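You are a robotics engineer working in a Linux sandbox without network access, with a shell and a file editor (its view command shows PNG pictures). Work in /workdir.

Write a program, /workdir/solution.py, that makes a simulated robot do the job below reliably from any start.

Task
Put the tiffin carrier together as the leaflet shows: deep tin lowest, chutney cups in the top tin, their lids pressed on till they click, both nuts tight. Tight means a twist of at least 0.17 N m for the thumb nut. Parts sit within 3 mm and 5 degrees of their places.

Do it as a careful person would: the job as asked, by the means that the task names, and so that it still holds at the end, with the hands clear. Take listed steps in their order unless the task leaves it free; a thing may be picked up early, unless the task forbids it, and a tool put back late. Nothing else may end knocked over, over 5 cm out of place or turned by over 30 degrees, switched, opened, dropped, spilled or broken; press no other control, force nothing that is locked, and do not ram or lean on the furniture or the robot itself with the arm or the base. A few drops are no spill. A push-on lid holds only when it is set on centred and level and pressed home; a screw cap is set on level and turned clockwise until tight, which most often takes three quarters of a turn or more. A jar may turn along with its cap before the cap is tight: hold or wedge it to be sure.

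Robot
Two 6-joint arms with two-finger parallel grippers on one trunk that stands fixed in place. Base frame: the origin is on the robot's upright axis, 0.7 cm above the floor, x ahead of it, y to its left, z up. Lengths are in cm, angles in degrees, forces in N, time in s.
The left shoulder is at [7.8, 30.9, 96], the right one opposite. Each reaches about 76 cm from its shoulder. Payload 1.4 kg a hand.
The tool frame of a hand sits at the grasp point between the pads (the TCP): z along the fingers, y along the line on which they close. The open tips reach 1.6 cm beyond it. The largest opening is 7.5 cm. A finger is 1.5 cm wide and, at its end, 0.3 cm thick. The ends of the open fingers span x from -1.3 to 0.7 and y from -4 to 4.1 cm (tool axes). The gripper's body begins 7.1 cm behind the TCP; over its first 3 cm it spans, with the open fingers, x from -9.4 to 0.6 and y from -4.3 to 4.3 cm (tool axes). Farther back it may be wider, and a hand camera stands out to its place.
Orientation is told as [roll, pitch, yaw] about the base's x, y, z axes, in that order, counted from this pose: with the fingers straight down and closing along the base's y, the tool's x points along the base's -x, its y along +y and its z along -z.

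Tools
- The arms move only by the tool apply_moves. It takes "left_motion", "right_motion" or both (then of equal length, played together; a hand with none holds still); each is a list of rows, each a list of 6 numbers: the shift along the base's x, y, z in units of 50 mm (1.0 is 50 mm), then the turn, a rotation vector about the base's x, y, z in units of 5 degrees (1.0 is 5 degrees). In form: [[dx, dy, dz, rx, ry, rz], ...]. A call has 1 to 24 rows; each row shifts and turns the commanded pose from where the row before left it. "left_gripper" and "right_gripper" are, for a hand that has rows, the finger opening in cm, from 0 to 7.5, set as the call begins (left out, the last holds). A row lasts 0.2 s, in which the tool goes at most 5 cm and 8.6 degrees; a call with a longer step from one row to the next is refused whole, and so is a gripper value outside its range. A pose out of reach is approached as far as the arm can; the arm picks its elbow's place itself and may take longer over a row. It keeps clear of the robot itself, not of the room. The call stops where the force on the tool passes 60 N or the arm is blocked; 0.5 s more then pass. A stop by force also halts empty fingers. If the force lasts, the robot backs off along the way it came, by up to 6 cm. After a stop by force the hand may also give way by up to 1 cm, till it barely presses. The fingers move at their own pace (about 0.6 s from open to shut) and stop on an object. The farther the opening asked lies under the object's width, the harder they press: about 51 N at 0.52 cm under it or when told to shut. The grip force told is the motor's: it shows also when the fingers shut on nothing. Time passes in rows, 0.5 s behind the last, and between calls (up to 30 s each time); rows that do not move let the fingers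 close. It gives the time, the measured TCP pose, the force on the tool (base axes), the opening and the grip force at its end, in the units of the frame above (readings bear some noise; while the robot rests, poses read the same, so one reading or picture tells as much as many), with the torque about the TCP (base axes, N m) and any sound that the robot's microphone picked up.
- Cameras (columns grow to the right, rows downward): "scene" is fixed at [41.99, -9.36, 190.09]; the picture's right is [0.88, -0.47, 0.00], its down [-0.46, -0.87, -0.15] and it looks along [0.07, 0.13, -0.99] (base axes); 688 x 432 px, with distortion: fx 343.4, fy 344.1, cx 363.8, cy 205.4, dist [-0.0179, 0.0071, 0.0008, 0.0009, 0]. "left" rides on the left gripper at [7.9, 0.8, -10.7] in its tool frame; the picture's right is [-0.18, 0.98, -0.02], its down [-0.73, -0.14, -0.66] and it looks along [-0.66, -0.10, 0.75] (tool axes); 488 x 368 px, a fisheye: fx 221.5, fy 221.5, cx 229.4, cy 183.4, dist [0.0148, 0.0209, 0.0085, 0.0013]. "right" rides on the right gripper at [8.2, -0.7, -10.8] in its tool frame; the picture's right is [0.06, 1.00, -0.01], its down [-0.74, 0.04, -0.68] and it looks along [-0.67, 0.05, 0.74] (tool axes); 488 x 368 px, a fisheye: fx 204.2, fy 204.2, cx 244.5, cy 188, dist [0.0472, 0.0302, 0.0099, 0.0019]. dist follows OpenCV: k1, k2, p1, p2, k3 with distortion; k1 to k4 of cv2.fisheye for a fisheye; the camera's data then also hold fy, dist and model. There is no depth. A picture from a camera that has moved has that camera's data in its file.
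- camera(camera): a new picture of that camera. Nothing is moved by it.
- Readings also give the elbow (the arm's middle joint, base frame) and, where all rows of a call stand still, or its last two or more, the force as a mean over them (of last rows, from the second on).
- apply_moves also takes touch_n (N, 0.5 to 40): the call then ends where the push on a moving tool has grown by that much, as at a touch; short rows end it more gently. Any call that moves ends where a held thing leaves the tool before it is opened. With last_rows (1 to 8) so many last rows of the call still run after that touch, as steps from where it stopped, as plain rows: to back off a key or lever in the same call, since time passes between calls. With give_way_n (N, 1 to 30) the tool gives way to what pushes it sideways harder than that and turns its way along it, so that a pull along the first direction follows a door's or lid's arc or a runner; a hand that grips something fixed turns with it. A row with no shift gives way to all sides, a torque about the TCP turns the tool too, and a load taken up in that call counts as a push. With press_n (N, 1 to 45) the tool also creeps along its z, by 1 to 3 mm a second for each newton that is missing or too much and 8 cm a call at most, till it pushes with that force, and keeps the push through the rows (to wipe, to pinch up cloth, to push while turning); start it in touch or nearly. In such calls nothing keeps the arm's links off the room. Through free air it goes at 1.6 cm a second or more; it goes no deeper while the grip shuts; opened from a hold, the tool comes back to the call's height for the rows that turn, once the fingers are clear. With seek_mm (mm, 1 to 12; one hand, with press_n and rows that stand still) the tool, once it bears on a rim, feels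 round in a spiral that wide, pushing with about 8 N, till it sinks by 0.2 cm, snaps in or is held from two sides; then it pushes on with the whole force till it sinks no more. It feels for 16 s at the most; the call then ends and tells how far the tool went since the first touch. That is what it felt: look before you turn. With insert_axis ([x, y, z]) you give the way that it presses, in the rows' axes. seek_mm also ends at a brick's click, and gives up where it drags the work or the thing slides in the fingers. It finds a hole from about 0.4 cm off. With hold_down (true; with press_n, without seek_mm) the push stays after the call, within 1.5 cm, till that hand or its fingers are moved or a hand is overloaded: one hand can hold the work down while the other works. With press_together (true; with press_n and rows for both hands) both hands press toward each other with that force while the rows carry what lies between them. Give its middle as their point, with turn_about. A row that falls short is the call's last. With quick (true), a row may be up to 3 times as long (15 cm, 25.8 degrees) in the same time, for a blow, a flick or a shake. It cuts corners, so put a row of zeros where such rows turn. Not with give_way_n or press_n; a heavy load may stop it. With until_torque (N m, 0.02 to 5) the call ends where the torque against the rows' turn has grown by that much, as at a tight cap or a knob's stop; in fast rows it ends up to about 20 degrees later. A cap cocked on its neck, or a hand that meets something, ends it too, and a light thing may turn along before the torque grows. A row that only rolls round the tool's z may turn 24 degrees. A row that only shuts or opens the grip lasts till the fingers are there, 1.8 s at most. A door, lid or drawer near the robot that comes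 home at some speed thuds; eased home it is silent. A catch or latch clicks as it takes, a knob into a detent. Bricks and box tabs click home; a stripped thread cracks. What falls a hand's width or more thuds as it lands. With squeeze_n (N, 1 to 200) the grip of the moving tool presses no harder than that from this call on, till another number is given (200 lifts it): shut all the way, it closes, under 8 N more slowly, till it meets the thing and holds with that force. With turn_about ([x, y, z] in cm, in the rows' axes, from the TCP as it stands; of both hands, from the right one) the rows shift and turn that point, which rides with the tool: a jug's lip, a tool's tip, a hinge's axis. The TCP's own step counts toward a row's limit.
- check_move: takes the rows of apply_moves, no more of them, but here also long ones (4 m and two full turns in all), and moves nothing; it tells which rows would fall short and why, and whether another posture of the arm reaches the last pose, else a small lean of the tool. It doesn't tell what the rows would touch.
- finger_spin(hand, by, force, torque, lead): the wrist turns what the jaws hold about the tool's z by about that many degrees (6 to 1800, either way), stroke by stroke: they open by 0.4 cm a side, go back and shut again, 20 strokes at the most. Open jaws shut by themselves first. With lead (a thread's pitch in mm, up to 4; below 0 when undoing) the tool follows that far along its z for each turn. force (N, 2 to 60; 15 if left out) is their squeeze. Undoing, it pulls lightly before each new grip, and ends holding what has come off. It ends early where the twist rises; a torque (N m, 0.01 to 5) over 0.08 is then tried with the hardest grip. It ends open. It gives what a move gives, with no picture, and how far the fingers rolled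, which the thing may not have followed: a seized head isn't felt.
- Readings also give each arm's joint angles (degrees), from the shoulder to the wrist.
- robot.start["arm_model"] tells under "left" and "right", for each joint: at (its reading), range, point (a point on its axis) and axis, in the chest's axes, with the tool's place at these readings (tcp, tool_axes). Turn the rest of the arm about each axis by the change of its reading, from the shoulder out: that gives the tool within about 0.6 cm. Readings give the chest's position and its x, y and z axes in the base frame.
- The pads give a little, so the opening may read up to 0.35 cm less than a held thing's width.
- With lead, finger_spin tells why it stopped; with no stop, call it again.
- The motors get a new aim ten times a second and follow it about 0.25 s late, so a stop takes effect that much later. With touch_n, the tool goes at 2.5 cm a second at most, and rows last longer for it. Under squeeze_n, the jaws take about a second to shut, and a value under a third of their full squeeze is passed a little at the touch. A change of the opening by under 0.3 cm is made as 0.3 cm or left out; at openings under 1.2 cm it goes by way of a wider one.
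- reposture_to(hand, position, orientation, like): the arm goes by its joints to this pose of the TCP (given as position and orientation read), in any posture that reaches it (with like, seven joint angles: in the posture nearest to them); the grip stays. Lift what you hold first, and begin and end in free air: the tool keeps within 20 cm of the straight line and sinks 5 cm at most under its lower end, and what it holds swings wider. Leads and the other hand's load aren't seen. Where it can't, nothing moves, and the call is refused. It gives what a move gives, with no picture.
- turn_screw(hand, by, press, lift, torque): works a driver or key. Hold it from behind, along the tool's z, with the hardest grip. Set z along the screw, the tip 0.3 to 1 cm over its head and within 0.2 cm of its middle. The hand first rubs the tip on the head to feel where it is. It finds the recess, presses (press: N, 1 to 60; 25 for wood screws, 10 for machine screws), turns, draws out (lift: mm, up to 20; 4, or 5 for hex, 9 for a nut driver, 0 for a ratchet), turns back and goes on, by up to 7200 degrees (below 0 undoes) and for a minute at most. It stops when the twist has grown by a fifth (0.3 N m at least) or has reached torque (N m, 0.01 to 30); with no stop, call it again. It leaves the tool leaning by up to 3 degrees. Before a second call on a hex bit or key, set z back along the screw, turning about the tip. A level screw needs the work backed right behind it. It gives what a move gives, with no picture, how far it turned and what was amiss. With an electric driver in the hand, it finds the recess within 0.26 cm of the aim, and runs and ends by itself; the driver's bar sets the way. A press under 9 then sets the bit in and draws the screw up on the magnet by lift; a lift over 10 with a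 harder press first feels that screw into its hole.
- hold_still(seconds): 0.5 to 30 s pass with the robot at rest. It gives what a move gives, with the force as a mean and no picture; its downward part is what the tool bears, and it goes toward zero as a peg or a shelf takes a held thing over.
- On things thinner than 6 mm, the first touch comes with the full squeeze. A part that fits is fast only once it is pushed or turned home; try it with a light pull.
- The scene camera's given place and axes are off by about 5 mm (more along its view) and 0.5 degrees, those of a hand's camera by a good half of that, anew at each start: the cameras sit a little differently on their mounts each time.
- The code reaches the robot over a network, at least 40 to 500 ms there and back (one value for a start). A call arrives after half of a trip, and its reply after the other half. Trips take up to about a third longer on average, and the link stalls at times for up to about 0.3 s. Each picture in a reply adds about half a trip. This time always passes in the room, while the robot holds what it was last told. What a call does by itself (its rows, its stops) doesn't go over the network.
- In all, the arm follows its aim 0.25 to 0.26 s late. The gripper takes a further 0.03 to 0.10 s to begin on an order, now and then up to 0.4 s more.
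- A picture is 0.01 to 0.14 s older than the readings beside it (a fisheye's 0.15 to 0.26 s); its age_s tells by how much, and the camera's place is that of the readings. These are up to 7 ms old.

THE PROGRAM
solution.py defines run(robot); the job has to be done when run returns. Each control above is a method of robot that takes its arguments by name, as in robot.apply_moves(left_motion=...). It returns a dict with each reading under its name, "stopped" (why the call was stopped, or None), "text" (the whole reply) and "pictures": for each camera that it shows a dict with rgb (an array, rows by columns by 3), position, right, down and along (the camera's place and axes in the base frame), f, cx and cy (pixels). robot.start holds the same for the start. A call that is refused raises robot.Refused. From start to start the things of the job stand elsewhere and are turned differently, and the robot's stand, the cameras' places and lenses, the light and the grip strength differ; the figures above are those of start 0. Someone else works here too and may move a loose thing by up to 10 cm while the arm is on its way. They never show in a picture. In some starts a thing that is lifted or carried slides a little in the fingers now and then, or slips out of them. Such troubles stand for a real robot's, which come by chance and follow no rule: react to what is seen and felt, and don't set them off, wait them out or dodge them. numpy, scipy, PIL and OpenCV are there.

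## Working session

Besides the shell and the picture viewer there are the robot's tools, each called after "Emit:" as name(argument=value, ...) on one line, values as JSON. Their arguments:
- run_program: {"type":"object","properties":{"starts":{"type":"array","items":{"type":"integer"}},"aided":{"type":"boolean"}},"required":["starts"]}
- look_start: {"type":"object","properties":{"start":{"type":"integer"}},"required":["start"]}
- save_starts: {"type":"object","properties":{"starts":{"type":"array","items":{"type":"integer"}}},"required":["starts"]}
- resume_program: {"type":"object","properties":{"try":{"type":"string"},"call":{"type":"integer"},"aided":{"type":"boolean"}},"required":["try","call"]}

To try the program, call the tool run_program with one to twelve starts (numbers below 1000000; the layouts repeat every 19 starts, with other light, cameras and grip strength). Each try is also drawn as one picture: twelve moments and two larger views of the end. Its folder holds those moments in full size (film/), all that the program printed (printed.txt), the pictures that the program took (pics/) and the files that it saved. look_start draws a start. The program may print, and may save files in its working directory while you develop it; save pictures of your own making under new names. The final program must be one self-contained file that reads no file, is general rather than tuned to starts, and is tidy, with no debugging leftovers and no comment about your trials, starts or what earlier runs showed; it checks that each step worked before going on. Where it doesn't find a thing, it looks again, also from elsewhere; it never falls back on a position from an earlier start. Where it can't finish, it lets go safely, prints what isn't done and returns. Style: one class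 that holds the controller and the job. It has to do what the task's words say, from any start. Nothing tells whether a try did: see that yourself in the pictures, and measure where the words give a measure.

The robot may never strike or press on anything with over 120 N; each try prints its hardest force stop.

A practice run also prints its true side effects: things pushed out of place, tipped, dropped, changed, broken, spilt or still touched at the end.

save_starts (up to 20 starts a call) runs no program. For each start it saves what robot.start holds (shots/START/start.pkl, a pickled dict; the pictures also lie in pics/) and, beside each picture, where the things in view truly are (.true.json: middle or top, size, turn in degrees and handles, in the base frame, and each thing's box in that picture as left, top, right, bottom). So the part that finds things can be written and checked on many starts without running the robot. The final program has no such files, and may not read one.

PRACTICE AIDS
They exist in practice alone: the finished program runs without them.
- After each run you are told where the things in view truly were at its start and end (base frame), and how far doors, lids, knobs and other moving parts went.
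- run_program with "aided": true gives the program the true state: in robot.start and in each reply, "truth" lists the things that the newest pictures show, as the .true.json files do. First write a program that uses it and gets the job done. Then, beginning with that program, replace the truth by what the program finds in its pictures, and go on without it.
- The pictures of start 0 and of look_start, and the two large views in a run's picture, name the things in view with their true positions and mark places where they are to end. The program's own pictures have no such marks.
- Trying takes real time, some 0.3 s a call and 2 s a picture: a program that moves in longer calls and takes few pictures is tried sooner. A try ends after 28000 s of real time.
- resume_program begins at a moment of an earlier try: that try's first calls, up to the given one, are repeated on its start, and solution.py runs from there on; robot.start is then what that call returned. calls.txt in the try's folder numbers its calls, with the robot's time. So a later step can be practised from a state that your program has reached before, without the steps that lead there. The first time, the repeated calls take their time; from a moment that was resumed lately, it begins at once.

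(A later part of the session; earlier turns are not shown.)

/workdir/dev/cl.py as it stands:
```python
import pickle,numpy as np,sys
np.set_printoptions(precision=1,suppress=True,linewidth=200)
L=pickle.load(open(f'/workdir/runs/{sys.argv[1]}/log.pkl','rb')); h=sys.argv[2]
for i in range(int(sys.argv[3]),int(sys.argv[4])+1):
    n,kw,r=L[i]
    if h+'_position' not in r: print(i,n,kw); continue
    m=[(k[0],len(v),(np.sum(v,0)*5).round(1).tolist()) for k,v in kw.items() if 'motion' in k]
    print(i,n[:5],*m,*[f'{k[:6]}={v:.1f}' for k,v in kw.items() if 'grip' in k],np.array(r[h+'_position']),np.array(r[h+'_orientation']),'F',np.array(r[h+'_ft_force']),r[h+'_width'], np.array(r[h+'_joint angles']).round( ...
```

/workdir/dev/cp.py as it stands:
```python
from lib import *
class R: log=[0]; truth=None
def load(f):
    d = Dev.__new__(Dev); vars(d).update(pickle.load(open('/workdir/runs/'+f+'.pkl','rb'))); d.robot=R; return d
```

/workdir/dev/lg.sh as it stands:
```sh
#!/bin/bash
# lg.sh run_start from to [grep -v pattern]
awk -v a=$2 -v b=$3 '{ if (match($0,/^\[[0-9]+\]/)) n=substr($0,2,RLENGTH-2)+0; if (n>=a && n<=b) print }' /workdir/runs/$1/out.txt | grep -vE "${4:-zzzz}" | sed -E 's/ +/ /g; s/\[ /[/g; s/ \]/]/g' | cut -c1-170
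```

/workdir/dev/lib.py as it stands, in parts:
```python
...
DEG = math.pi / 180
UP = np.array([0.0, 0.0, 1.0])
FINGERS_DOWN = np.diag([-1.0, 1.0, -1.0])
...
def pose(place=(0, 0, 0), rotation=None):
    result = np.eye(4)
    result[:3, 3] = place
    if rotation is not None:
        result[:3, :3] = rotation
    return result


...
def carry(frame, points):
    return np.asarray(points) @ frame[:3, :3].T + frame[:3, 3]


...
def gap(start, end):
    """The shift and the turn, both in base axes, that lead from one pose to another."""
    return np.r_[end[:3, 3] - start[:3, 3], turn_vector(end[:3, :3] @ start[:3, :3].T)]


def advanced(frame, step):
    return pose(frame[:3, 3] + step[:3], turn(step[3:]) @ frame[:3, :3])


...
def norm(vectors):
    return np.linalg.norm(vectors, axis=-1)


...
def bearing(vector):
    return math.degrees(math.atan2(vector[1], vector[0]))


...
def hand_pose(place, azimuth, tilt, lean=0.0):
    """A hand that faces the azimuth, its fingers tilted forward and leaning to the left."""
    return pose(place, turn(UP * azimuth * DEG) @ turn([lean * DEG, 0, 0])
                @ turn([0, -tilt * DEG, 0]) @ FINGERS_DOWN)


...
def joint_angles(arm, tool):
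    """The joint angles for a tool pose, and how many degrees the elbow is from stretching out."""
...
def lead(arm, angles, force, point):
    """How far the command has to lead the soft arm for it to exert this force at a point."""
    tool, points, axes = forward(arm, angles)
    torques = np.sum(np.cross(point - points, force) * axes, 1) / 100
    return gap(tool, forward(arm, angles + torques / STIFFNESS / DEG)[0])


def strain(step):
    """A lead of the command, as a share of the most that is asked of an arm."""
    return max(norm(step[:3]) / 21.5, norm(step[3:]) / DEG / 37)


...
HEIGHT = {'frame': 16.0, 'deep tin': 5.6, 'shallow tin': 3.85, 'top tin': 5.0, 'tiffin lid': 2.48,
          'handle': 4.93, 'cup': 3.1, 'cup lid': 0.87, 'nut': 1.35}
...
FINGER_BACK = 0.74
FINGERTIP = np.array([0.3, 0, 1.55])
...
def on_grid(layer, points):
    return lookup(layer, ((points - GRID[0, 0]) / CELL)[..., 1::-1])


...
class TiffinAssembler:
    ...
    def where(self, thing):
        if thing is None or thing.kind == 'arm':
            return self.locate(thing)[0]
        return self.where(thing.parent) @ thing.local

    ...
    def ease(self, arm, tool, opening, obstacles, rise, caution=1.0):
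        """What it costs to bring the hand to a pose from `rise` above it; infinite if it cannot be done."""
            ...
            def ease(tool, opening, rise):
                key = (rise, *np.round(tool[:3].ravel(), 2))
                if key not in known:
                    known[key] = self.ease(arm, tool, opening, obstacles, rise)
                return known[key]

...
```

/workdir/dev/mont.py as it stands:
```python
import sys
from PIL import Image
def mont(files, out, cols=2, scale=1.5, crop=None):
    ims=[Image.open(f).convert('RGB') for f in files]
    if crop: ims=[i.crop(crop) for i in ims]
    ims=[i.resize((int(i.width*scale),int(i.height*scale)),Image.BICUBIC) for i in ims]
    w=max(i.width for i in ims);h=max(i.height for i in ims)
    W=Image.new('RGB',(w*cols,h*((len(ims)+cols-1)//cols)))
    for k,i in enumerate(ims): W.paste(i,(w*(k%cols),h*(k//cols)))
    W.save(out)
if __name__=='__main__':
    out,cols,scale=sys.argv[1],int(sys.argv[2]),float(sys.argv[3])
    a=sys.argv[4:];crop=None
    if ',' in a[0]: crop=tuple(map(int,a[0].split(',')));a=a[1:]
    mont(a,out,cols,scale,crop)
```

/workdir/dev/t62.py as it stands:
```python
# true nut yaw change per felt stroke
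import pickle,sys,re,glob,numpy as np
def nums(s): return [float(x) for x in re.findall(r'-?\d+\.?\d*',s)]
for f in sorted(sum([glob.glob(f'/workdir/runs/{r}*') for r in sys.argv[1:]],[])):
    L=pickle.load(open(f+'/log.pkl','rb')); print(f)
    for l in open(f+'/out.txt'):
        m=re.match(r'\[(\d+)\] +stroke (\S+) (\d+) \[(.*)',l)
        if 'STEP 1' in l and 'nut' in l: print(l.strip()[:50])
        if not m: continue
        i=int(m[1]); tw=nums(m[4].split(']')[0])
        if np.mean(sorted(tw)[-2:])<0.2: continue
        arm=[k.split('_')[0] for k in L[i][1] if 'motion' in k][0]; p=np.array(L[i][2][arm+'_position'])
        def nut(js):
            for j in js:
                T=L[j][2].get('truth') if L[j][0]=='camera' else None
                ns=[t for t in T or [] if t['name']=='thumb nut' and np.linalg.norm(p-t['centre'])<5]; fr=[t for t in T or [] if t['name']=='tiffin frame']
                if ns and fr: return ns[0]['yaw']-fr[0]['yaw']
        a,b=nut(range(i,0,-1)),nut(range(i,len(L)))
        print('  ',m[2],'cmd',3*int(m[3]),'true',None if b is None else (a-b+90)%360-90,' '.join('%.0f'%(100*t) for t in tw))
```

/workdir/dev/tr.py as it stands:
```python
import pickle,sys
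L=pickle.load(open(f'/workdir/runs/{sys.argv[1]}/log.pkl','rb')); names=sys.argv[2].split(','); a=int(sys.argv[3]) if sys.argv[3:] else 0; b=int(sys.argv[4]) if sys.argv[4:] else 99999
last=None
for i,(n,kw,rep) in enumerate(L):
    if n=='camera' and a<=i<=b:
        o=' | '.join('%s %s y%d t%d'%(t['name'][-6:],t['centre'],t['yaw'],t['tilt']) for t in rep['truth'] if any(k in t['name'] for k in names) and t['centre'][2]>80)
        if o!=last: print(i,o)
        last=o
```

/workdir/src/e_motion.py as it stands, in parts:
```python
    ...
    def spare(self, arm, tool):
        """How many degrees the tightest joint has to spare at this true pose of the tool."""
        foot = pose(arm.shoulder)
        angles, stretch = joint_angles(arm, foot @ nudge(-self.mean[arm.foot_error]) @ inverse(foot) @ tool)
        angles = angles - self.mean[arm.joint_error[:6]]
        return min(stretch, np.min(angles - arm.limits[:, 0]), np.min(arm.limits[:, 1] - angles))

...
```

```bash
cd /workdir/dev && export OMP_NUM_THREADS=1; for r in "982 983" "994 998" "1140 1142" "1289 1293"; do python3 cl.py 032_start85 left $r j | cut -c1-190 | sed -E 's/ +/ /g; s/apply //'; done; cat > t68.py <<'EOF'
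from cp import *
d=load('032_start85/cp_10'); self=d
lid=[p for p in d.kit if p.kind=='cup lid' and p.parent is d.frame]; lid=max(lid,key=lambda p:d.where(p)[0,3])
top, obstacles = carry(self.where(lid), self.scale * HEIGHT[lid.kind] * UP), self.obstacles([lid]); print(top, d.where(d.frame)[:3,3], on_grid(d.inland,d.where(d.frame)[:3,3]))
for arm in d.arms:
  o=[]
  for aside, tilt in itertools.product(range(-45, 46, 15), range(0, 55, 3)):
    tool = hand_pose(top, bearing(top - arm.foot) + aside, tilt)
    tool = tool @ pose([-min(FINGER_BACK, 0.1 + tilt / 15), 0, -FINGERTIP[2]])
    s=lead(arm, joint_angles(arm, tool)[0], -30 * UP, top)
    if d.spare(arm,tool)>-8: o.append((round(30/strain(s),1),aside,tilt,round(d.spare(arm,tool)),round(float(self.ease(arm, tool, 0, obstacles, 3)),1),round(norm(s[:3])),round(norm(s[3:])/DEG)))
  print(arm.name,*[tuple(map(float,x)) for x in sorted(o)[::-1][:12]])
EOF
python3 t68.py; grep -h "blocked" ../runs/*/out.txt | sed -E 's/^\[[0-9]+\] +//; s/row [0-9]+/row/' | cut -c1-200 | sort | uniq -c | sort -rn | head -5
```

```text
982 ('l', 1, [0.0, 0.0, -0.2, 0.0, 0.0, 0.0]) [53.2 -0.6 89.8] [ 0.6 -31.6 -63.9] F [ 5.2 -3. 2.4] 0.0 [ 30. 54. 0. 47. 52. 74. -29.]
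983 ('l', 1, [-0.0, 0.0, -0.2, 0.1, 0.1, 0.0]) [53.1 -0.6 89.7] [ 0.7 -31.8 -64. ] F [ 2.4 -2.2 2.7] 0.0 [ 30. 53. 0. 48. 51. 74. -29.]
994 ('l', 2, [-0.9, 0.7, -0.9, 1.7, 2.2, 0.0]) [52.7 -0.2 88.7] [ -0.1 -30.1 -63.8] F [-1.3 1.9 21.9] 0.0 [ 30. 54. 0. 49. 52. 74. -30.]
995 ('l', 2, [-0.9, 0.7, -0.9, 1.7, 2.2, -0.0]) [52.5 -0.1 88.1] [ -0.4 -29.6 -63.6] F [-3.9 0.9 24. ] 0.0 [ 30. 54. 0. 49. 51. 74. -30.]
996 ('l', 2, [-0.9, 0.7, -0.8, 1.7, 2.2, -0.0]) [52.5 -0.2 88. ] [ -0.5 -29.4 -63.6] F [-2.8 1.2 25.4] 0.0 [ 30. 54. 0. 49. 51. 74. -30.]
997 ('l', 2, [-0.9, 0.7, -0.8, 1.7, 2.2, -0.0]) [52.4 -0.2 88. ] [ -0.6 -29.3 -63.6] F [ 3. -1.2 29.5] 0.0 [ 30. 54. 0. 49. 52. 74. -30.]
998 ('l', 14, [10.8, -7.9, 14.3, -22.1, -28.6, -0.9]) [53.2 -0.5 89.8] [ 0.8 -31.9 -64.1] F [ 4.5 -2.1 1.5] 0.0 [ 30. 53. 0. 48. 51. 74. -30.]
1140 ('l', 2, [-0.9, 0.7, -0.8, 1.7, 2.2, -0.0]) [52.4 -0.1 88. ] [ -0.6 -29.1 -63.3] F [-2.1 1. 25.5] 0.0 [ 30. 54. 0. 49. 52. 74. -30.]
1141 ('l', 2, [-0.9, 0.7, -0.8, 1.7, 2.2, -0.0]) [52.5 0. 88. ] [ -0.7 -28.8 -63.2] F [-0.7 -1.1 28.4] 0.0 [ 30. 55. 0. 49. 52. 74. -30.]
1142 ('l', 14, [10.7, -7.9, 14.3, -22.0, -28.6, -0.9]) [53.1 -0.5 89.7] [ 0.7 -31.6 -64.1] F [-6.1 3. -1.3] 0.0 [ 30. 53. 0. 48. 51. 74. -30.]
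1289 ('l', 2, [-0.9, 0.7, -0.9, 1.7, 2.2, -0.0]) [52.5 -0.3 88.5] [ -0.3 -29.7 -63.8] F [ 0.9 -0.3 25.3] 0.0 [ 30. 54. 0. 49. 52. 74. -30.]
1290 ('l', 2, [-0.9, 0.7, -0.8, 1.7, 2.2, -0.0]) [52.4 -0.2 88.1] [ -0.6 -29.2 -63.5] F [ 1.1 -1. 26.8] 0.0 [ 30. 54. 0. 49. 52. 74. -30.]
1291 ('l', 2, [-0.9, 0.7, -0.8, 1.7, 2.2, -0.0]) [52.4 -0.2 87.9] [ -0.7 -29.1 -63.4] F [-1.7 0.7 27.3] 0.0 [ 30. 55. 0. 49. 52. 74. -30.]
1292 ('l', 14, [10.7, -7.9, 14.3, -22.2, -28.5, -0.8]) [53. -0.7 89.6] [ 0.9 -32. -64.4] F [-3.2 1.5 -0.9] 0.0 [ 30. 53. 0. 49. 50. 74. -30.]
1293 ('l', 8, [0.0, 0.0, 4.0, 0.0, 0.0, 0.0]) [53.2 -0.6 94.1] [ 1.3 -32.5 -64.5] F [-2.5 2.2 -0.8] 0.0 [ 30. 55. 0. 36. 61. 74. -30.]
[52.9  -0.28 87.86] [51.18 -3.25 73.64] 10.234693132594058
left (40.3, 15.0, 24.0, -4.0, inf, 16.0, 28.0) (40.3, -15.0, 24.0, -4.0, inf, 16.0, 28.0) (39.8, 0.0, 24.0, -1.0, inf, 16.0, 28.0) (39.0, 45.0, 30.0, 1.0, inf, 16.0, 28.0) (39.0, -45.0, 30.0, 2.0, inf, 16.0, 28.0) (38.6, 30.0, 27.0, 4.0, inf, 16.0, 29.0) (38.6, -30.0, 27.0, 4.0, inf, 16.0, 29.0) (36.8, 15.0, 27.0, 11.0, inf, 17.0, 30.0) (36.8, -15.0, 27.0, 12.0, inf, 17.0, 30.0) (36.6, 45.0, 33.0, 11.0, inf, 17.0, 30.0) (36.6, -45.0, 33.0, 12.0, inf, 17.0, 30.0) (36.3, 0.0, 27.0, 14.0, inf, 17.0, 31.0)
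right (39.8, 0.0, 24.0, -5.0, inf, 16.0, 28.0) (39.1, 45.0, 30.0, -2.0, inf, 16.0, 28.0) (39.1, -45.0, 30.0, -1.0, inf, 16.0, 28.0) (38.7, 30.0, 27.0, 1.0, inf, 16.0, 29.0) (38.6, -30.0, 27.0, 1.0, inf, 16.0, 29.0) (36.9, 15.0, 27.0, 9.0, inf, 17.0, 30.0) (36.9, -15.0, 27.0, 9.0, inf, 17.0, 30.0) (36.7, 45.0, 33.0, 9.0, inf, 17.0, 30.0) (36.7, -45.0, 33.0, 9.0, inf, 17.0, 30.0) (36.4, 0.0, 27.0, 11.0, inf, 17.0, 31.0) (35.9, 30.0, 30.0, 13.0, inf, 17.0, 31.0) (35.9, -30.0, 30.0, 13.0, inf, 17.0, 31.0)
      1 <run_path>.Trouble: the right arm was stopped: stopped in row (right hand): the arm was blocked (hand on something outside); the commanded pose is now the measured one
      1 !! stopped in row (right hand): the arm was blocked (hand on something outside); the commanded pose is now the measured one stops so far: 1 | stopped in row 5 (right hand): the arm was blocked (hand o
      1 !! stopped in row (right hand): the arm was blocked (hand on something outside); the commanded pose is now the measured one stops so far: 1 | stopped in row 4 (right hand): the arm was blocked (hand o
```

```bash
cd /workdir/dev && export OMP_NUM_THREADS=1; cat > t69.py <<'EOF'
from lib import *
import glob
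def rd(r,h): return pose(r[h+'_position'],Rotation.from_euler('xyz',r[h+'_orientation'],degrees=True).as_matrix()@FINGERS_DOWN)
for f in sorted(glob.glob('/workdir/runs/0[012]*/log.pkl')):
    if int(f.split('/')[-2][:3])>27: continue
    try: L=pickle.load(open(f,'rb'))
    except Exception: continue
    try: aim={h:rd(L[0][2],h) for h in('left','right')}
    except Exception: continue
    best=(0,)
    for i,(n,kw,r) in enumerate(L):
        if n=='reposture_to': aim[kw['hand']]=rd(r,kw['hand'])
        if n!='apply_moves': continue
        for h in aim:
            for row in kw.get(h+'_motion',[]): aim[h]=advanced(aim[h],np.array(row)*5*[1,1,1,DEG,DEG,DEG])
            g=gap(rd(r,h),aim[h]); o=(round(norm(g[3:])/DEG),round(norm(g[:3]),1),i,r[h+'_ft_force'][2],[k for k in kw if 'motion' not in k])
            if r['stopped'] and h in r['stopped']:
                if 'blocked' in r['stopped'] or o[0]>15: print(f[-19:-8],o,r['stopped'][:70],r.get('heard'))
                aim[h]=rd(r,h)
            elif 'press_n' in kw: aim[h]=rd(r,h)
            elif o[3]>20: best=max(best,o)
    if best[0]>33: print(f[-19:-8],'max',best)
EOF
python3 t69.py | cut -c1-170; grep -l "21.5\|/ 37" x*.py t*.py 2>/dev/null | head
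```

```text
023_start10 (50, np.float64(27.3), 189, 3.1, []) stopped in row 4 (right hand): the arm was blocked (hand on something  None
023_start10 max (38, np.float64(21.7), 188, 20.9, [])
024_start10 (64, np.float64(0.5), 3, 0.4, ['until_torque']) stopped in row 10 (right hand): the torque grew by the amount asked; t None
024_start10 (61, np.float64(0.7), 11, 0.2, ['until_torque']) stopped in row 10 (right hand): the torque grew by the amount asked; t None
025_start10 (44, np.float64(24.7), 25, -0.5, []) stopped in row 5 (right hand): the arm was blocked (hand on something  None
```

```bash
cd /workdir/dev && export OMP_NUM_THREADS=1; bash lg.sh 032_start83 88 128 "shut|lower" | cut -c1-150; echo; bash lg.sh 032_start88 2027 2130 "discover|lower" | cut -c1-150 | grep -v "follow \(cup\|nut\|han\)"
```

```text
[91] follow cup lid 0.61/88 0.62/88 moved [-0.16 -0.05 -0.14] [-0.8 -1.4 0.1] 
[91] plan cup 11 right cost 1.3 tilt 0 0.2s
[96] follow cup 0.18/101 0.21/95 0.21/101 0.23/102 moved [0. 0. 0.] [0. 0. 0.] FAILED
[96] FIND AGAIN cup
[106] discover cup [41.23 -15.46 73.55]
[106] cup true [41.2, -16.0, 75.4] -119.0 0 err [-0.09 0.58 -0.2] yaw -60.9 tilt 3.3
[106] plan cup 11 right cost 1.3 tilt 0 0.2s
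[111] follow cup 0.19/101 0.19/100 0.20/101 0.20/101 moved [0. 0. 0.] [0. 0. 0.] FAILED
[111] FIND AGAIN cup
[121] discover cup [41.21 -15.45 73.54]
[121] cup true [41.2, -16.0, 75.4] -119.0 0 err [-0.02 0.64 -0.32] yaw -61.0 tilt 2.9
[121] plan cup 11 right cost 1.3 tilt 0 0.2s
[126] follow cup 0.23/101 0.22/95 0.22/95 0.23/95 moved [0. 0. 0.] [0. 0. 0.] FAILED
[126] FIND AGAIN cup

[2027] CHECKPOINT 15
[2027] STEP 16 tighten_nut ['left'] t=2420
[2032] plan stroke 102 tilt 49
[2037] follow frame 0.22/756 0.25/655 0.33/578 moved [-0.4 4.73 -0.01] [0. 0. 2.7] 
[2045] follow frame 0.24/805 0.25/674 0.44/740 moved [-0.2 1.91 -0.] [-0. -0. -2.5] 
[2056] shut 0.0 44.4
Setback: the fingers missed the lug
[2095] follow frame 0.06/5472 0.10/5353 0.29/5810 moved [-0.61 4. 0.] [-0.1 -0. -3.7] 
[2095] plan stroke 96 tilt 37
[2099] follow frame 0.05/684 0.17/592 0.27/577 moved [-2.47 -0.01 0.01] [-0.1 -0.1 -28.1] 
[2108] follow frame 0.06/714 0.07/700 0.20/608 moved [0. 0. 0.] [0. 0. 0.] FAILED
Setback: the carrier is not where it was
```

```bash
cd /workdir/dev && export OMP_NUM_THREADS=1; python3 tr.py 032_start88 "frame" 1990 2200 | tr '\n' ' '; echo;  python3 cl.py 032_start88 right 2026 2036 | cut -c1-190 | sed -E 's/ +/ /g; s/apply //'; python3 mont.py /tmp/m.jpg 2 0.7 ../runs/032_start83/ov_0111.jpg ../runs/032_start88/ov_2037.jpg
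```

```text
1995  frame [50.5, 0.5, 81.7] y-90 t0 2025  frame [50.5, 1.1, 81.7] y-90 t0 2037  frame [50.1, 5.5, 81.7] y-90 t0 2045  frame [49.9, 7.3, 81.7] y-91 t0 2063  frame [49.2, 10.4, 81.7] y-92 t0 2066  frame [49.1, 10.8, 81.7] y-93 t0 2069  frame [49.1, 11.0, 81.7] y-93 t0 2072  frame [49.0, 11.3, 81.7] y-93 t0 2075  frame [48.9, 11.6, 81.7] y-93 t0 2078  frame [48.9, 11.8, 81.7] y-94 t0 2082  frame [48.6, 12.7, 81.7] y-94 t0 2085  frame [48.5, 13.2, 81.7] y-94 t0 2088  frame [48.4, 13.7, 81.7] y-95 t0 2091  frame [48.3, 14.1, 81.7] y-95 t0 2094  frame [48.2, 14.5, 81.7] y-96 t0 2099  frame [47.7, 16.5, 81.7] y-98 t0 2108  frame [47.4, 17.4, 81.7] y-99 t0 2116  frame [47.4, 17.5, 81.7] y-99 t0 2170  frame [48.7, 17.4, 81.7] y-87 t0 2199  frame [48.7, 17.3, 81.7] y-87 t0 
2026 camera {'camera': 'right'}
2027 ('l', 1, [0.0, 0.0, 0.0, 0.0, 0.0, 0.0]) [49.9 -7.1 94.2] [ 0.3 -44.7 49.2] F [-0.7 -0.7 -1.1] 3.29 
2028 ('r', 19, [-26.9, -43.4, 5.3, -3.4, 41.7, -88.5]) [ 23.2 -50.6 100.1] [ -0.2 -2. -40.2] F [ 2.7 -2.5 1.7] 3.29 
2029 ('r', 1, [0.0, 0.0, 0.0, 0.0, 0.0, 0.0]) right_=7.5 [ 23.2 -50.6 100.1] [ -0.1 -2. -40.4] F [ 0.2 -0.4 0.3] 7.5 
2030 ('l', 24, [-13.8, 31.7, 9.9, 32.0, 45.3, 74.6]) [ 23.2 -50.6 100.1] [ -0.1 -2. -40.4] F [ 0.3 -0.8 0.6] 7.5 
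2031 ('l', 11, [-14.5, 6.1, 4.7, 11.5, 19.6, 41.3]) [ 23.2 -50.6 100.1] [ -0.1 -2. -40.4] F [ 0.2 -0.3 -0.3] 7.5 
2032 ('l', 1, [0.0, 0.0, 0.0, 0.0, 0.0, 0.0]) left_g=7.5 [ 23.2 -50.6 100.1] [ -0.1 -2. -40.4] F [ 1.4 -0.1 0.3] 7.5 
2033 ('r', 1, [0.0, 0.0, 0.0, 0.0, 0.0, 0.0]) right_=2.6 [ 23.2 -50.6 100.1] [ -0.2 -2.1 -40.6] F [ 0.6 -0.2 0.3] 2.6 
2034 ('r', 24, [26.4, 22.8, -10.2, 21.9, -44.6, 85.5]) [ 49.4 -27.8 89.7] [ 19.4 -43.6 41. ] F [ 3.6 -1.7 -0.2] 2.6 
2035 ('r', 10, [0.9, 16.6, -4.4, 15.0, -19.9, 32.0]) [ 50.3 -11.2 85.4] [ -2. -65.5 91. ] F [-4.6 0. 1.5] 2.6 
2036 ('l', 1, [0.0, 0.0, 0.0, 0.0, 0.0, 0.0]) [ 50.3 -11.2 85.3] [ -1.8 -65.5 90.9] F [-2.1 0.7 -0.4] 2.6 
```

View /tmp/m.jpg

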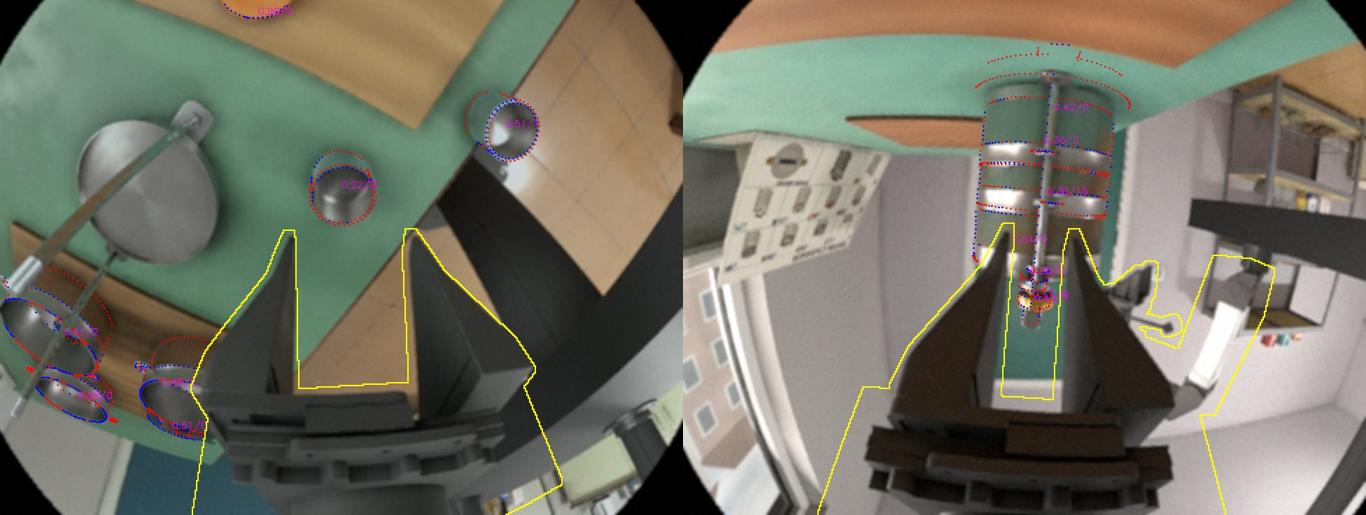

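```bash
cd /workdir/dev && export OMP_NUM_THREADS=1; cat > t70.py <<'EOF'
# carrier motion between the end of a nut step and the next look
import pickle,sys,re,glob,numpy as np
for f in sorted(sum([glob.glob(f'/workdir/runs/{r}*') for r in sys.argv[1:]],[])):
    L=pickle.load(open(f+'/log.pkl','rb')); o=[]
    def fr(js):
        for j in js:
            if L[j][0]=='camera':
                for t in L[j][2]['truth']:
                    if t['name']=='tiffin frame': return np.array(t['centre'][:2])
    for i,k in re.findall(r'\[(\d+)\] CHECKPOINT (1[4-7])',open(f+'/out.txt').read()):
        a,b=fr(range(int(i),0,-1)),fr(range(int(i)+5,len(L)))
        if b is not None: o.append('%s:%.1f'%(k,np.linalg.norm(a-b)))
    print(f[-11:],*o)
EOF
python3 t70.py 029 030 031 032 | tr '\n' ';'; echo; python3 t62.py 032 | cut -c1-170 | grep -v "STEP 14"
```

```text
029_start39 14:0.0 15:0.0 16:0.0;029_start40 14:0.0 15:0.0 16:0.0;029_start41 14:0.0 15:0.0 16:0.0;029_start42 14:0.0 15:0.0 16:0.0;029_start47 14:0.0 15:0.0 16:0.0;029_start50 14:0.0 15:0.0 16:0.0;029_start52 14:0.0 15:0.0 16:0.0;029_start53 14:0.0 15:0.0 16:0.0;030_start57 14:0.0 15:0.0 16:0.0;030_start63 14:0.0 15:0.0 16:0.0;030_start65 14:0.0 15:0.0;030_start67 14:0.0 15:0.0;030_start68 14:0.0 15:0.0 16:0.0;030_start70 14:0.0 15:0.0 16:0.0;030_start73 14:0.0;030_start74 14:0.0;030_start75 14:0.0 15:0.0 16:0.0;031_start70 14:0.0 15:0.0 16:0.0 17:0.0;032_start77 14:0.0 15:0.0 16:0.0 17:0.0;032_start78 14:0.0 15:0.0 16:0.0 17:0.0;032_start79 14:0.0 15:0.0 16:0.0 17:0.0;032_start80 14:0.0 15:0.0 16:0.0 17:0.0;032_start81 14:0.0;032_start83 14:0.0 15:0.0 16:0.0 17:0.0;032_start85;032_start88 14:0.0 15:4.4 16:0.0 17:0.0;032_start90 14:0.0 15:0.0 16:0.0 17:0.0;032_start91;
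/workdir/runs/032_start77
[1841] STEP 15 start_nut ['right', inf] t=2128
   5.70 cmd 96 true 95.0 5 9 4 10 8 8 11 15 22 13 26 12
   5.97 cmd 93 true 84.0 15 14 28 20 25 20 27 19 24 37 33 24 31 25 20 12 30 28 28 35 28 46 38
[2224] STEP 16 tighten_nut ['left'] t=2668
   4.27 cmd 78 true 76.0 4 6 9 16 25 15 22 19 29 26 21 22 26 23
   4.48 cmd 63 true 31.0 15 17 22 24 27 41 29 28 25 32 27 29 30 28 24 33 9
   4.66 cmd 21 true 6.0 28 33 32 46 51
[2330] STEP 17 tighten_nut ['right'] t=2791
   6.22 cmd 48 true 5.0 34 54 36 37 23 28 4 41 36 37 45 50
/workdir/runs/032_start78
[1722] STEP 15 start_nut ['right', inf] t=2424
   5.50 cmd 108 true 102.0 13 15 28 22 24 21 22 32 26 35 26 27 35 27 27 28 29 35 29 45 36 41 27 28 28 34 28 28 54 65
[2159] STEP 16 tighten_nut ['left'] t=3155
   4.71 cmd 78 true 76.0 9 8 20 22 13 15 17 13 17 11
   4.92 cmd 96 true 94.0 13 19 19 17 17 22 17 24 14 20 15 20 33 22 22 19 24 25
   5.19 cmd 45 true 34.0 15 26 16 35 23 21 22 23 35 44 58
[2403] STEP 17 tighten_nut ['right'] t=3518
   5.80 cmd 12 true 4.0 81 91
/workdir/runs/032_start79
[1380] STEP 15 start_nut ['right', inf] t=1728
   6.52 cmd 78 true 77.0 16 11 17 -4 17 17 20 22 17 15
   6.74 cmd 96 true 95.0 23 21 16 17 21 28 20 27 18 22 25 21 22 25 29 22 21 26 29 22 20 35 31 32 35 29
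   7.01 cmd 18 true 12.0 20 13 68 109
[1848] STEP 16 tighten_nut ['left'] t=2408
   4.62 cmd 96 true 91.0 9 16 7 14 20 12 12 20 22 27 26 37 28 29 47 32 50 45
[1953] STEP 17 tighten_nut ['right'] t=2555
   7.06 cmd 12 true 2.0 82 116
/workdir/runs/032_start80
[1388] STEP 15 start_nut ['right', inf] t=1542
   6.00 cmd 102 true 102.0 14 17 14 14 18 14 18 14 18 24 26 21 20 22
   6.28 cmd 87 true 81.0 10 23 13 17 21 27 21 35 16 25 26 37 25 20 32 26 23 22 30 23 16
   6.52 cmd 36 true 34.0 40 28 25 32 37 36 37 36 37 48
[1807] STEP 16 tighten_nut ['left'] t=2110
   4.25 cmd 75 true 70.0 5 8 21 15 21 37 22 22 35 20 26 31 29 37 20 39 46
[1885] STEP 17 tighten_nut ['right'] t=2201
   6.62 cmd 12 true 5.0 41 69
/workdir/runs/032_start81
[1379] STEP 15 start_nut ['right', inf] t=1658
/workdir/runs/032_start83
[2158] STEP 15 start_nut ['right', inf] t=2445
   6.25 cmd 102 true 102.0 15 12 5 21 18 22 16 20 13 22 18 19 14 26 25 18 28 29 21 14
   6.53 cmd 102 true 99.0 20 20 21 26 18 23 25 23 20 25 23 32 23 23 29 30 24 40 30 22 19 28 27 26 42 27 28 31 26 20 34 32
   6.82 cmd 6 true 0.0 59 86
[2610] STEP 16 tighten_nut ['left'] t=3045
   4.67 cmd 48 true 46.0 10 17 15 23 2 11
   5.57 cmd 48 true 46.0 10 18 5 23 13 32 24 14
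   5.70 cmd 51 true 49.0 12 18 15 28 11 22 18
   5.84 cmd 48 true 46.0 26 15 21 5 19 17 21 15
   5.98 cmd 42 true 40.0 12 17 21 20 27 36 20 15
   6.09 cmd 60 true 56.0 18 22 22 24 23 19 26 32 31 29 25 34 29 23 32 29
   6.26 cmd 33 true 30.0 28 25 23 29 30 35 33 34 33 39 38
[2914] STEP 17 tighten_nut ['right'] t=3388
   6.83 cmd 12 true 2.0 90 82
/workdir/runs/032_start85
/workdir/runs/032_start88
[1496] STEP 15 start_nut ['right', inf] t=1700
   7.70 cmd 108 true 107.0 17 16 12 21 17 15 18 16 19 19 29 20 24 17 24 21 20 22 34 28
   8.00 cmd 60 true 44.0 16 22 21 22 21 29 21 23 24 34 26 21 29 41 30 21 48 57
[2027] STEP 16 tighten_nut ['left'] t=2420
   5.85 cmd 36 true 30.0 22 27 31 38 26 27 31 32 43 42
[2339] STEP 17 tighten_nut ['right'] t=2840
   8.17 cmd 12 true 1.0 46 59
/workdir/runs/032_start90
[1468] STEP 15 start_nut ['right', inf] t=1750
   7.20 cmd 108 true 107.0 12 15 19 13 12 20 22 16 17 19 15 23 17 18 27 23 28 19
   7.50 cmd 24 true 20.0 17 17 79 85
[3899] STEP 16 tighten_nut ['left'] t=4695
   4.20 cmd 90 true 89.0 7 13 9 8 16 20 19 26 11 9 9 7
   5.20 cmd 90 true 89.0 12 2 9 8 9 13 9 22 20 18 8 14
   6.40 cmd 99 true 98.0 11 18 9 11 12 15 11 13 12 27 25 25 19 26 12
   6.67 cmd 30 true 20.0 17 8 74 72
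[4142] STEP 17 tighten_nut ['right'] t=5012
   7.57 cmd 12 true 1.0 82 87
/workdir/runs/032_start91
```

```bash
cd /workdir; wc -l src/*.py; cat src/e_motion.py
```

```text
   191 src/a_math.py
   268 src/b_shapes.py
   176 src/c_vision.py
   352 src/d_estimate.py
   260 src/e_motion.py
    58 src/f_grasp.py
   206 src/g_survey.py
   276 src/h_handle.py
    47 src/i_press.py
   143 src/j_screw.py
   108 src/k_job.py
     4 src/z_run.py
  2089 total
    # ------------------------------------------------------------ moving

    def read_arm(self, arm, reply):
        angles = np.array(reply[arm.name + '_joint angles'])[arm.turning]
        # What the arm's error model leaves out changes as the arm moves.
        kept = math.exp(-norm(angles - arm.angles) / 40)
        self.mean[arm.drift] *= kept
        self.covariance[arm.drift] *= kept
        self.covariance[:, arm.drift] *= kept
        self.covariance[arm.drift, arm.drift] += (1 - kept ** 2) * DRIFT ** 2
        rotation = Rotation.from_euler('xyz', reply[arm.name + '_orientation'], degrees=True).as_matrix()
        arm.angles, arm.reading = angles, pose(reply[arm.name + '_position'], rotation @ FINGERS_DOWN)
        arm.width, arm.grip = reply[arm.name + '_width'], reply[arm.name + '_grip_force']
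        arm.force, arm.moment = np.array(reply[arm.name + '_ft_force']), np.array(reply[arm.name + '_moment'])

    def reading_for(self, arm, tool):
        """What the arm reads when its tool truly has this pose."""
        reading = tool
        for _ in range(2):
            reading = reading @ inverse(self.true_tool(arm, joint_angles(arm, reading)[0], reading)[0]) @ tool
        return reading

    def spare(self, arm, tool):
        """How many degrees the tightest joint has to spare at this true pose of the tool."""
        foot = pose(arm.shoulder)
        angles, stretch = joint_angles(arm, foot @ nudge(-self.mean[arm.foot_error]) @ inverse(foot) @ tool)
        angles = angles - self.mean[arm.joint_error[:6]]
        return min(stretch, np.min(angles - arm.limits[:, 0]), np.min(arm.limits[:, 1] - angles))

    def send(self, arm, aims, pace=4.5, rest=0, **options):
        """Leads the commanded pose through the aims, by at most `pace` cm a row, and rests some rows."""
        rows = []
        for aim in aims:
            step = gap(arm.aim, aim)
            count = max(1, math.ceil(max(norm(step[:3]) / pace, norm(step[3:]) / DEG / min(8, 4 * pace))))
            rows += [list(np.r_[step[:3], step[3:] / DEG] / 5 / count)] * count
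            arm.aim = aim
        self.rested = not aims and not options
        rows += [[0.0] * 6] * rest
        for first in range(0, len(rows), 24):
            reply = self.robot.apply_moves(**{arm.name + '_motion': rows[first:first + 24]}, **options)
            for each in self.arms:
                self.read_arm(each, reply)
            self.clicks += any(sound in (reply.get('heard') or '') for sound in ('snap', 'click'))
            arm.astray |= 'out of reach' in reply['text']
            if reply['stopped']:
                arm.aim, arm.astray = arm.reading, True
                raise Trouble(reply['stopped'])

    def aim_anew(self, arm):
        """After a stop or a move out of reach, the commanded pose is known only roughly. In free air, this sets it."""
        if arm.astray:
            arm.aim, arm.astray, self.rested = arm.reading, False, False
            orientation = Rotation.from_matrix(arm.aim[:3, :3] @ FINGERS_DOWN).as_euler('xyz', degrees=True)
            self.read_arm(arm, self.robot.reposture_to(hand=arm.name, position=arm.aim[:3, 3].tolist(),
                                                       orientation=orientation.tolist(), like=np.insert(arm.angles, 2, 0).tolist()))

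    def set_fingers(self, arm, opening, **options):
        if opening != arm.opening or options:
            arm.opening = opening
            self.send(arm, [], rest=1, **{arm.name + '_gripper': opening}, **options)

    def surface(self, arm, width, spacing=0.5):
        key = round(width, 1), spacing
        if key not in arm.surfaces:
            blocks = hand_blocks(key[0], arm.mount)
            arm.surfaces[key] = np.vstack([block_surface(block, spacing * (1 if k < 6 else 1.8))
                                           for k, block in enumerate(blocks)])
        return arm.surfaces[key]

    def obstacles(self, ignore=()):
        return [obstacle(self.where(part), self.scale * SOLIDS[part.kind]) for part in self.parts if part not in ignore]

    def surroundings(self, arm):
        """All that a moving arm has to keep clear of: the parts, the table and the other arm."""
        other = self.other(arm)
        elbow, wrist = forward(other, other.angles)[1][2:4]
        along = unit(wrist - elbow)
        forearm = pose(elbow, turn(unit(np.cross(UP, along)) * math.acos(along[2])))
        return self.obstacles([arm.load]) + [
            obstacle(np.eye(4), np.array([(0, 0, 0, 200, self.table - 9, self.table + BOARD)])),
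            obstacle(self.where(other), hand_tubes(other.width, other.mount)),
            obstacle(forearm, np.array([(0, 0, 0, 5.0, -4, other.lower)]))]

    def ground(self, points):
        """The height of the table or of a board under each point."""
        return self.table + BOARD * (on_grid(self.wood, points) > 0)

    def clearance(self, points, obstacles, enough=3.0):
        """How far the points keep from the obstacles, as far as that is less than enough."""
        low, high = points.min(0), points.max(0)
        for to_part, tubes, centre, radius in obstacles:
            if norm(centre - centre.clip(low, high)) < radius + enough:
                near = points[norm(points - centre) < radius + enough]
                if len(near):
                    enough = min(enough, distance_to(carry(to_part, near), tubes).min())
        return enough

    def body(self, arm, spacing=0.5):
        """Points on the hand and on what it holds, in the tool's axes."""
        points = self.surface(arm, max(arm.width, arm.opening), spacing)
        if arm.load:
            points = np.vstack([points, carry(arm.load.local, self.scale * np.vstack(SKINS[arm.load.kind]))])
        return points

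    def within_reach(self, arm, tool, spare=2.5):
        """The pose, drawn in toward the shoulder as far as the arm needs."""
        for _ in range(40):
            if self.spare(arm, tool) > spare:
                return tool
            tool = shifted(tool, 0.5 * unit((arm.foot - tool[:3, 3]) * [1, 1, 0]))
        return None

    def route(self, arm, start, target, height):
        """Poses that rise to a height, poses that swing over by the joints, and poses that sink to the target."""
        spare = min(2.5, self.spare(arm, start) - 1, self.spare(arm, target) - 1)
        rise, sink = ([end] + [self.within_reach(arm, shifted(end, (z - end[2, 3]) * UP), spare)
                               for z in np.arange(height, end[2, 3] + 0.1, -1.5)[::-1]] for end in (start, target))
        if any(step is None for step in rise + sink):
            return None
        first, last = rise[-1], sink[-1]
        ends = [joint_angles(arm, end)[0] for end in (first, last)]
        swing = []
        count = 2 + int(max(norm(gap(first, last)[:3]) / 1.5, np.abs(ends[1] - ends[0]).max() / 3))
        for share in np.linspace(0, 1, count)[1:-1]:
            step = forward(arm, ends[0] + share * (ends[1] - ends[0]))[0]
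            step[2, 3] = first[2, 3] + share * (last[2, 3] - first[2, 3])
            swing.append(self.within_reach(arm, step, spare))
        return None if any(step is None for step in swing) else (rise, [first] + swing + [last], sink[::-1])

    def find_path(self, arm, start, target, margin=2.5):
        """The lowest path to the target that keeps the hand and its load clear of everything, or None."""
        obstacles, points = self.surroundings(arm), self.body(arm, 0.8)
        if norm(gap(start, target) * [1, 1, 1, 20, 20, 20]) < 1.5:
            return [target]

        def clear(steps, needed):
            return all(self.clearance(carry(step, points), obstacles, needed) >= needed for step in steps)

        least = 0.6 * min(self.clearance(carry(end, points), obstacles, 1.2 * margin) for end in (start, target))
        for height in np.arange(min(start[2, 3], target[2, 3]), self.table + 36, 1.5):
            legs = self.route(arm, start, target, height)
            if legs and clear(legs[1], margin) and clear(legs[0] + legs[2], least):
                return [step for leg in legs if len(leg) > 1 for step in leg[2:-1:2] + 2 * leg[-1:]][:-1]
        return None

    def find_detour(self, arm, start, target, margin):
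        """A path by way of a high spot in front of the shoulder, or None."""
        stops = [pose(arm.foot * [1, 1, 0] + reach * heading(azimuth) + (self.table + 25) * UP,
                      turn(UP * (azimuth + 90 - bearing(start[:3, 1])) * DEG) @ start[:3, :3])
                 for azimuth in range(-80, 81, 20) for reach in (28, 40)]
        for stop in sorted(stops, key=lambda stop: norm(gap(start, stop)[:3]) + norm(gap(stop, target)[:3])):
            first = self.spare(arm, stop) > 5 and self.find_path(arm, start, stop, margin)
            second = first and self.find_path(arm, stop, target, margin)
            if second:
                return first + second
        return None

    def travel(self, arm, target):
        self.aim_anew(arm)
        for margin, planner in itertools.product((2.5, 1.2, 0.4), (self.find_path, self.find_detour)):
            path = planner(arm, self.where(arm), target, margin)
            if path:
                return self.send(arm, [self.reading_for(arm, step) for step in path], 1.8 * margin)
        raise Trouble(f'the {arm.name} arm finds no free path')

    def glide(self, arm, target, pace=1.0, rest=0):
        """Moves straight to a pose nearby, keeping the command's present lead on the tool."""
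        self.send(arm, [advanced(arm.aim, gap(self.where(arm), target))], pace, rest)

    def home_in(self, arm, target, within=0.12):
        """Corrects the command until the fingertips are at the target."""
        for _ in range(8):
            tool = self.where(arm)
            if norm(carry(tool, FINGERTIP) - carry(target, FINGERTIP)) < within:
                break
            self.send(arm, [advanced(arm.aim, 0.6 * gap(tool, target))], 1.0)

    def relax(self, arm):
        """Takes the strain off the arm."""
        self.send(arm, [arm.reading])

    def shake(self, arm, strokes):
        """Eases the push on a load that has caught, and slides it to and fro."""
        load, base = self.where(arm.load), shifted(arm.aim, 0.5 * UP)
        self.send(arm, [load @ level([side * x, side * y, 0], side * yaw) @ inverse(load) @ base
                        for x, y, yaw in strokes for side in (1, 1, -1, -1)] + [base], 0.4)

    def lower(self, arm, touch, depth, spots, within, guided=-0.2, way=UP, shakes=()):
        """Steps down to the pose where a touch may come and on by `depth`, or until the hand bears on something
        that the shakes do not free it from. It passes that pose only with the spots, given in the tool's axes,
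        in line; below `guided` they are given some play. Returns the depth reached."""
        least_lag, waits, shakes = math.inf, 0, list(shakes)
        for _ in range(90):
            tool = self.where(arm)
            height, lag = tool[2, 3] - touch[2, 3], arm.reading[2, 3] - arm.aim[2, 3]
            least_lag = min(least_lag, lag)
            if shakes and height > 0.3 - depth and lag > least_lag + 1.1:
                self.shake(arm, shakes.pop(0))
                continue
            if height < 0.05 - depth or lag > least_lag + 1.25:
                break
            in_line = shifted(touch, height * way)
            miss = norm((carry(tool, spots) - carry(in_line, spots))[:, :2]).max()
            step = 0.45 * gap(tool, in_line) * (lag < least_lag + 0.85) * max(0.0, 1 - 0.12 * (height < guided) / miss)
            if step.any() and -0.1 < height and miss > within * (1 + waits / 8) + 0.1 * max(0, height - 0.5):
                waits += 1
            else:
                step[:3] -= way * np.clip(0.35 * height, 0.2, 0.9 if lag < least_lag + 0.7 else 0.3)
            self.send(arm, [advanced(arm.aim, step)])
        return -height

    def draw_back(self, arm):
        """Leaves the thing that the hand has reached for, the way it came."""
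        if arm.way_back is not None:
            way, arm.way_back = arm.way_back, None
            self.glide(arm, shifted(self.where(arm), way), 0.6, rest=1)

    def park(self, arm):
        corner = hand_pose([22, -50 * arm.mirror, 100], -40 * arm.mirror, 0)
        if norm(gap(self.where(arm), corner)[:3]) > 4:
            self.travel(arm, corner)

    def clear_hands(self):
        for arm in sorted(self.arms, key=lambda arm: -self.where(arm)[2, 3]):
            self.park(arm)
            self.set_fingers(arm, 7.5)

    def watch(self, arm, middle, avoid=(), side=0):
        """Brings a free hand's camera close to a point, clear of the other hand at the poses to avoid.
        It would rather look from `side` degrees around that point."""
        other, spots = self.other(arm), middle + 2 * np.vstack([np.eye(3), -np.eye(3), np.zeros((3, 3))])
        screens = [obstacle(tool, hand_tubes(3, other.mount)) for tool in avoid]
        obstacles = self.surroundings(arm)
        self.set_fingers(arm, 7.5)
        points, own = self.body(arm, 1.2), hand_tubes(arm.width, arm.mount)[:-2]
        radial, options = bearing(middle - arm.foot), []
        for around, aside, tilt, dip, distance in itertools.product(
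                (-45, -20, 0, 20, 45), (-35, 0, 35), (0, 15, 30, 45), (25, 40, 55), (16, 19, 22, 26, 30, 35)):
            tool = hand_pose([0, 0, 0], radial + around + aside, tilt)
            eye = middle + distance * (math.sin(dip * DEG) * UP - math.cos(dip * DEG) * heading(radial + around))
            tool = shifted(tool, eye - carry(tool, arm.mount[:3, 3]))
            sights = unit(carry(inverse(tool @ arm.mount), spots))
            if sights[:, 2].min() > 0.5 and sights[:, 1].min() > -0.6:
                options.append((distance + (0.05 + 0.003 * abs(side)) * abs(around - side) + 0.03 * abs(aside) + 0.1 * abs(dip - 40), eye, tool))
        best = None
        for cost, eye, tool in sorted(options, key=lambda option: option[0]):
            if best and cost > best[0]:
                break
            hand = carry(tool, points)
            if self.spare(arm, tool) > 5 and self.clearance(hand, obstacles) >= 3 and self.clearance(hand, screens, 6) >= 6:
                unseen = hidden(carry(inverse(tool), spots), arm.mount[:3, 3], own)
                for to_tool, tubes, _, _ in screens:
                    unseen |= hidden(carry(to_tool, spots), carry(to_tool, eye), tubes)
                cost += 25 * unseen.mean()
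                if (best is None or cost < best[0]) and self.find_path(arm, self.where(arm), tool):
                    best = cost, tool
        if best:
            self.travel(arm, best[1])
```

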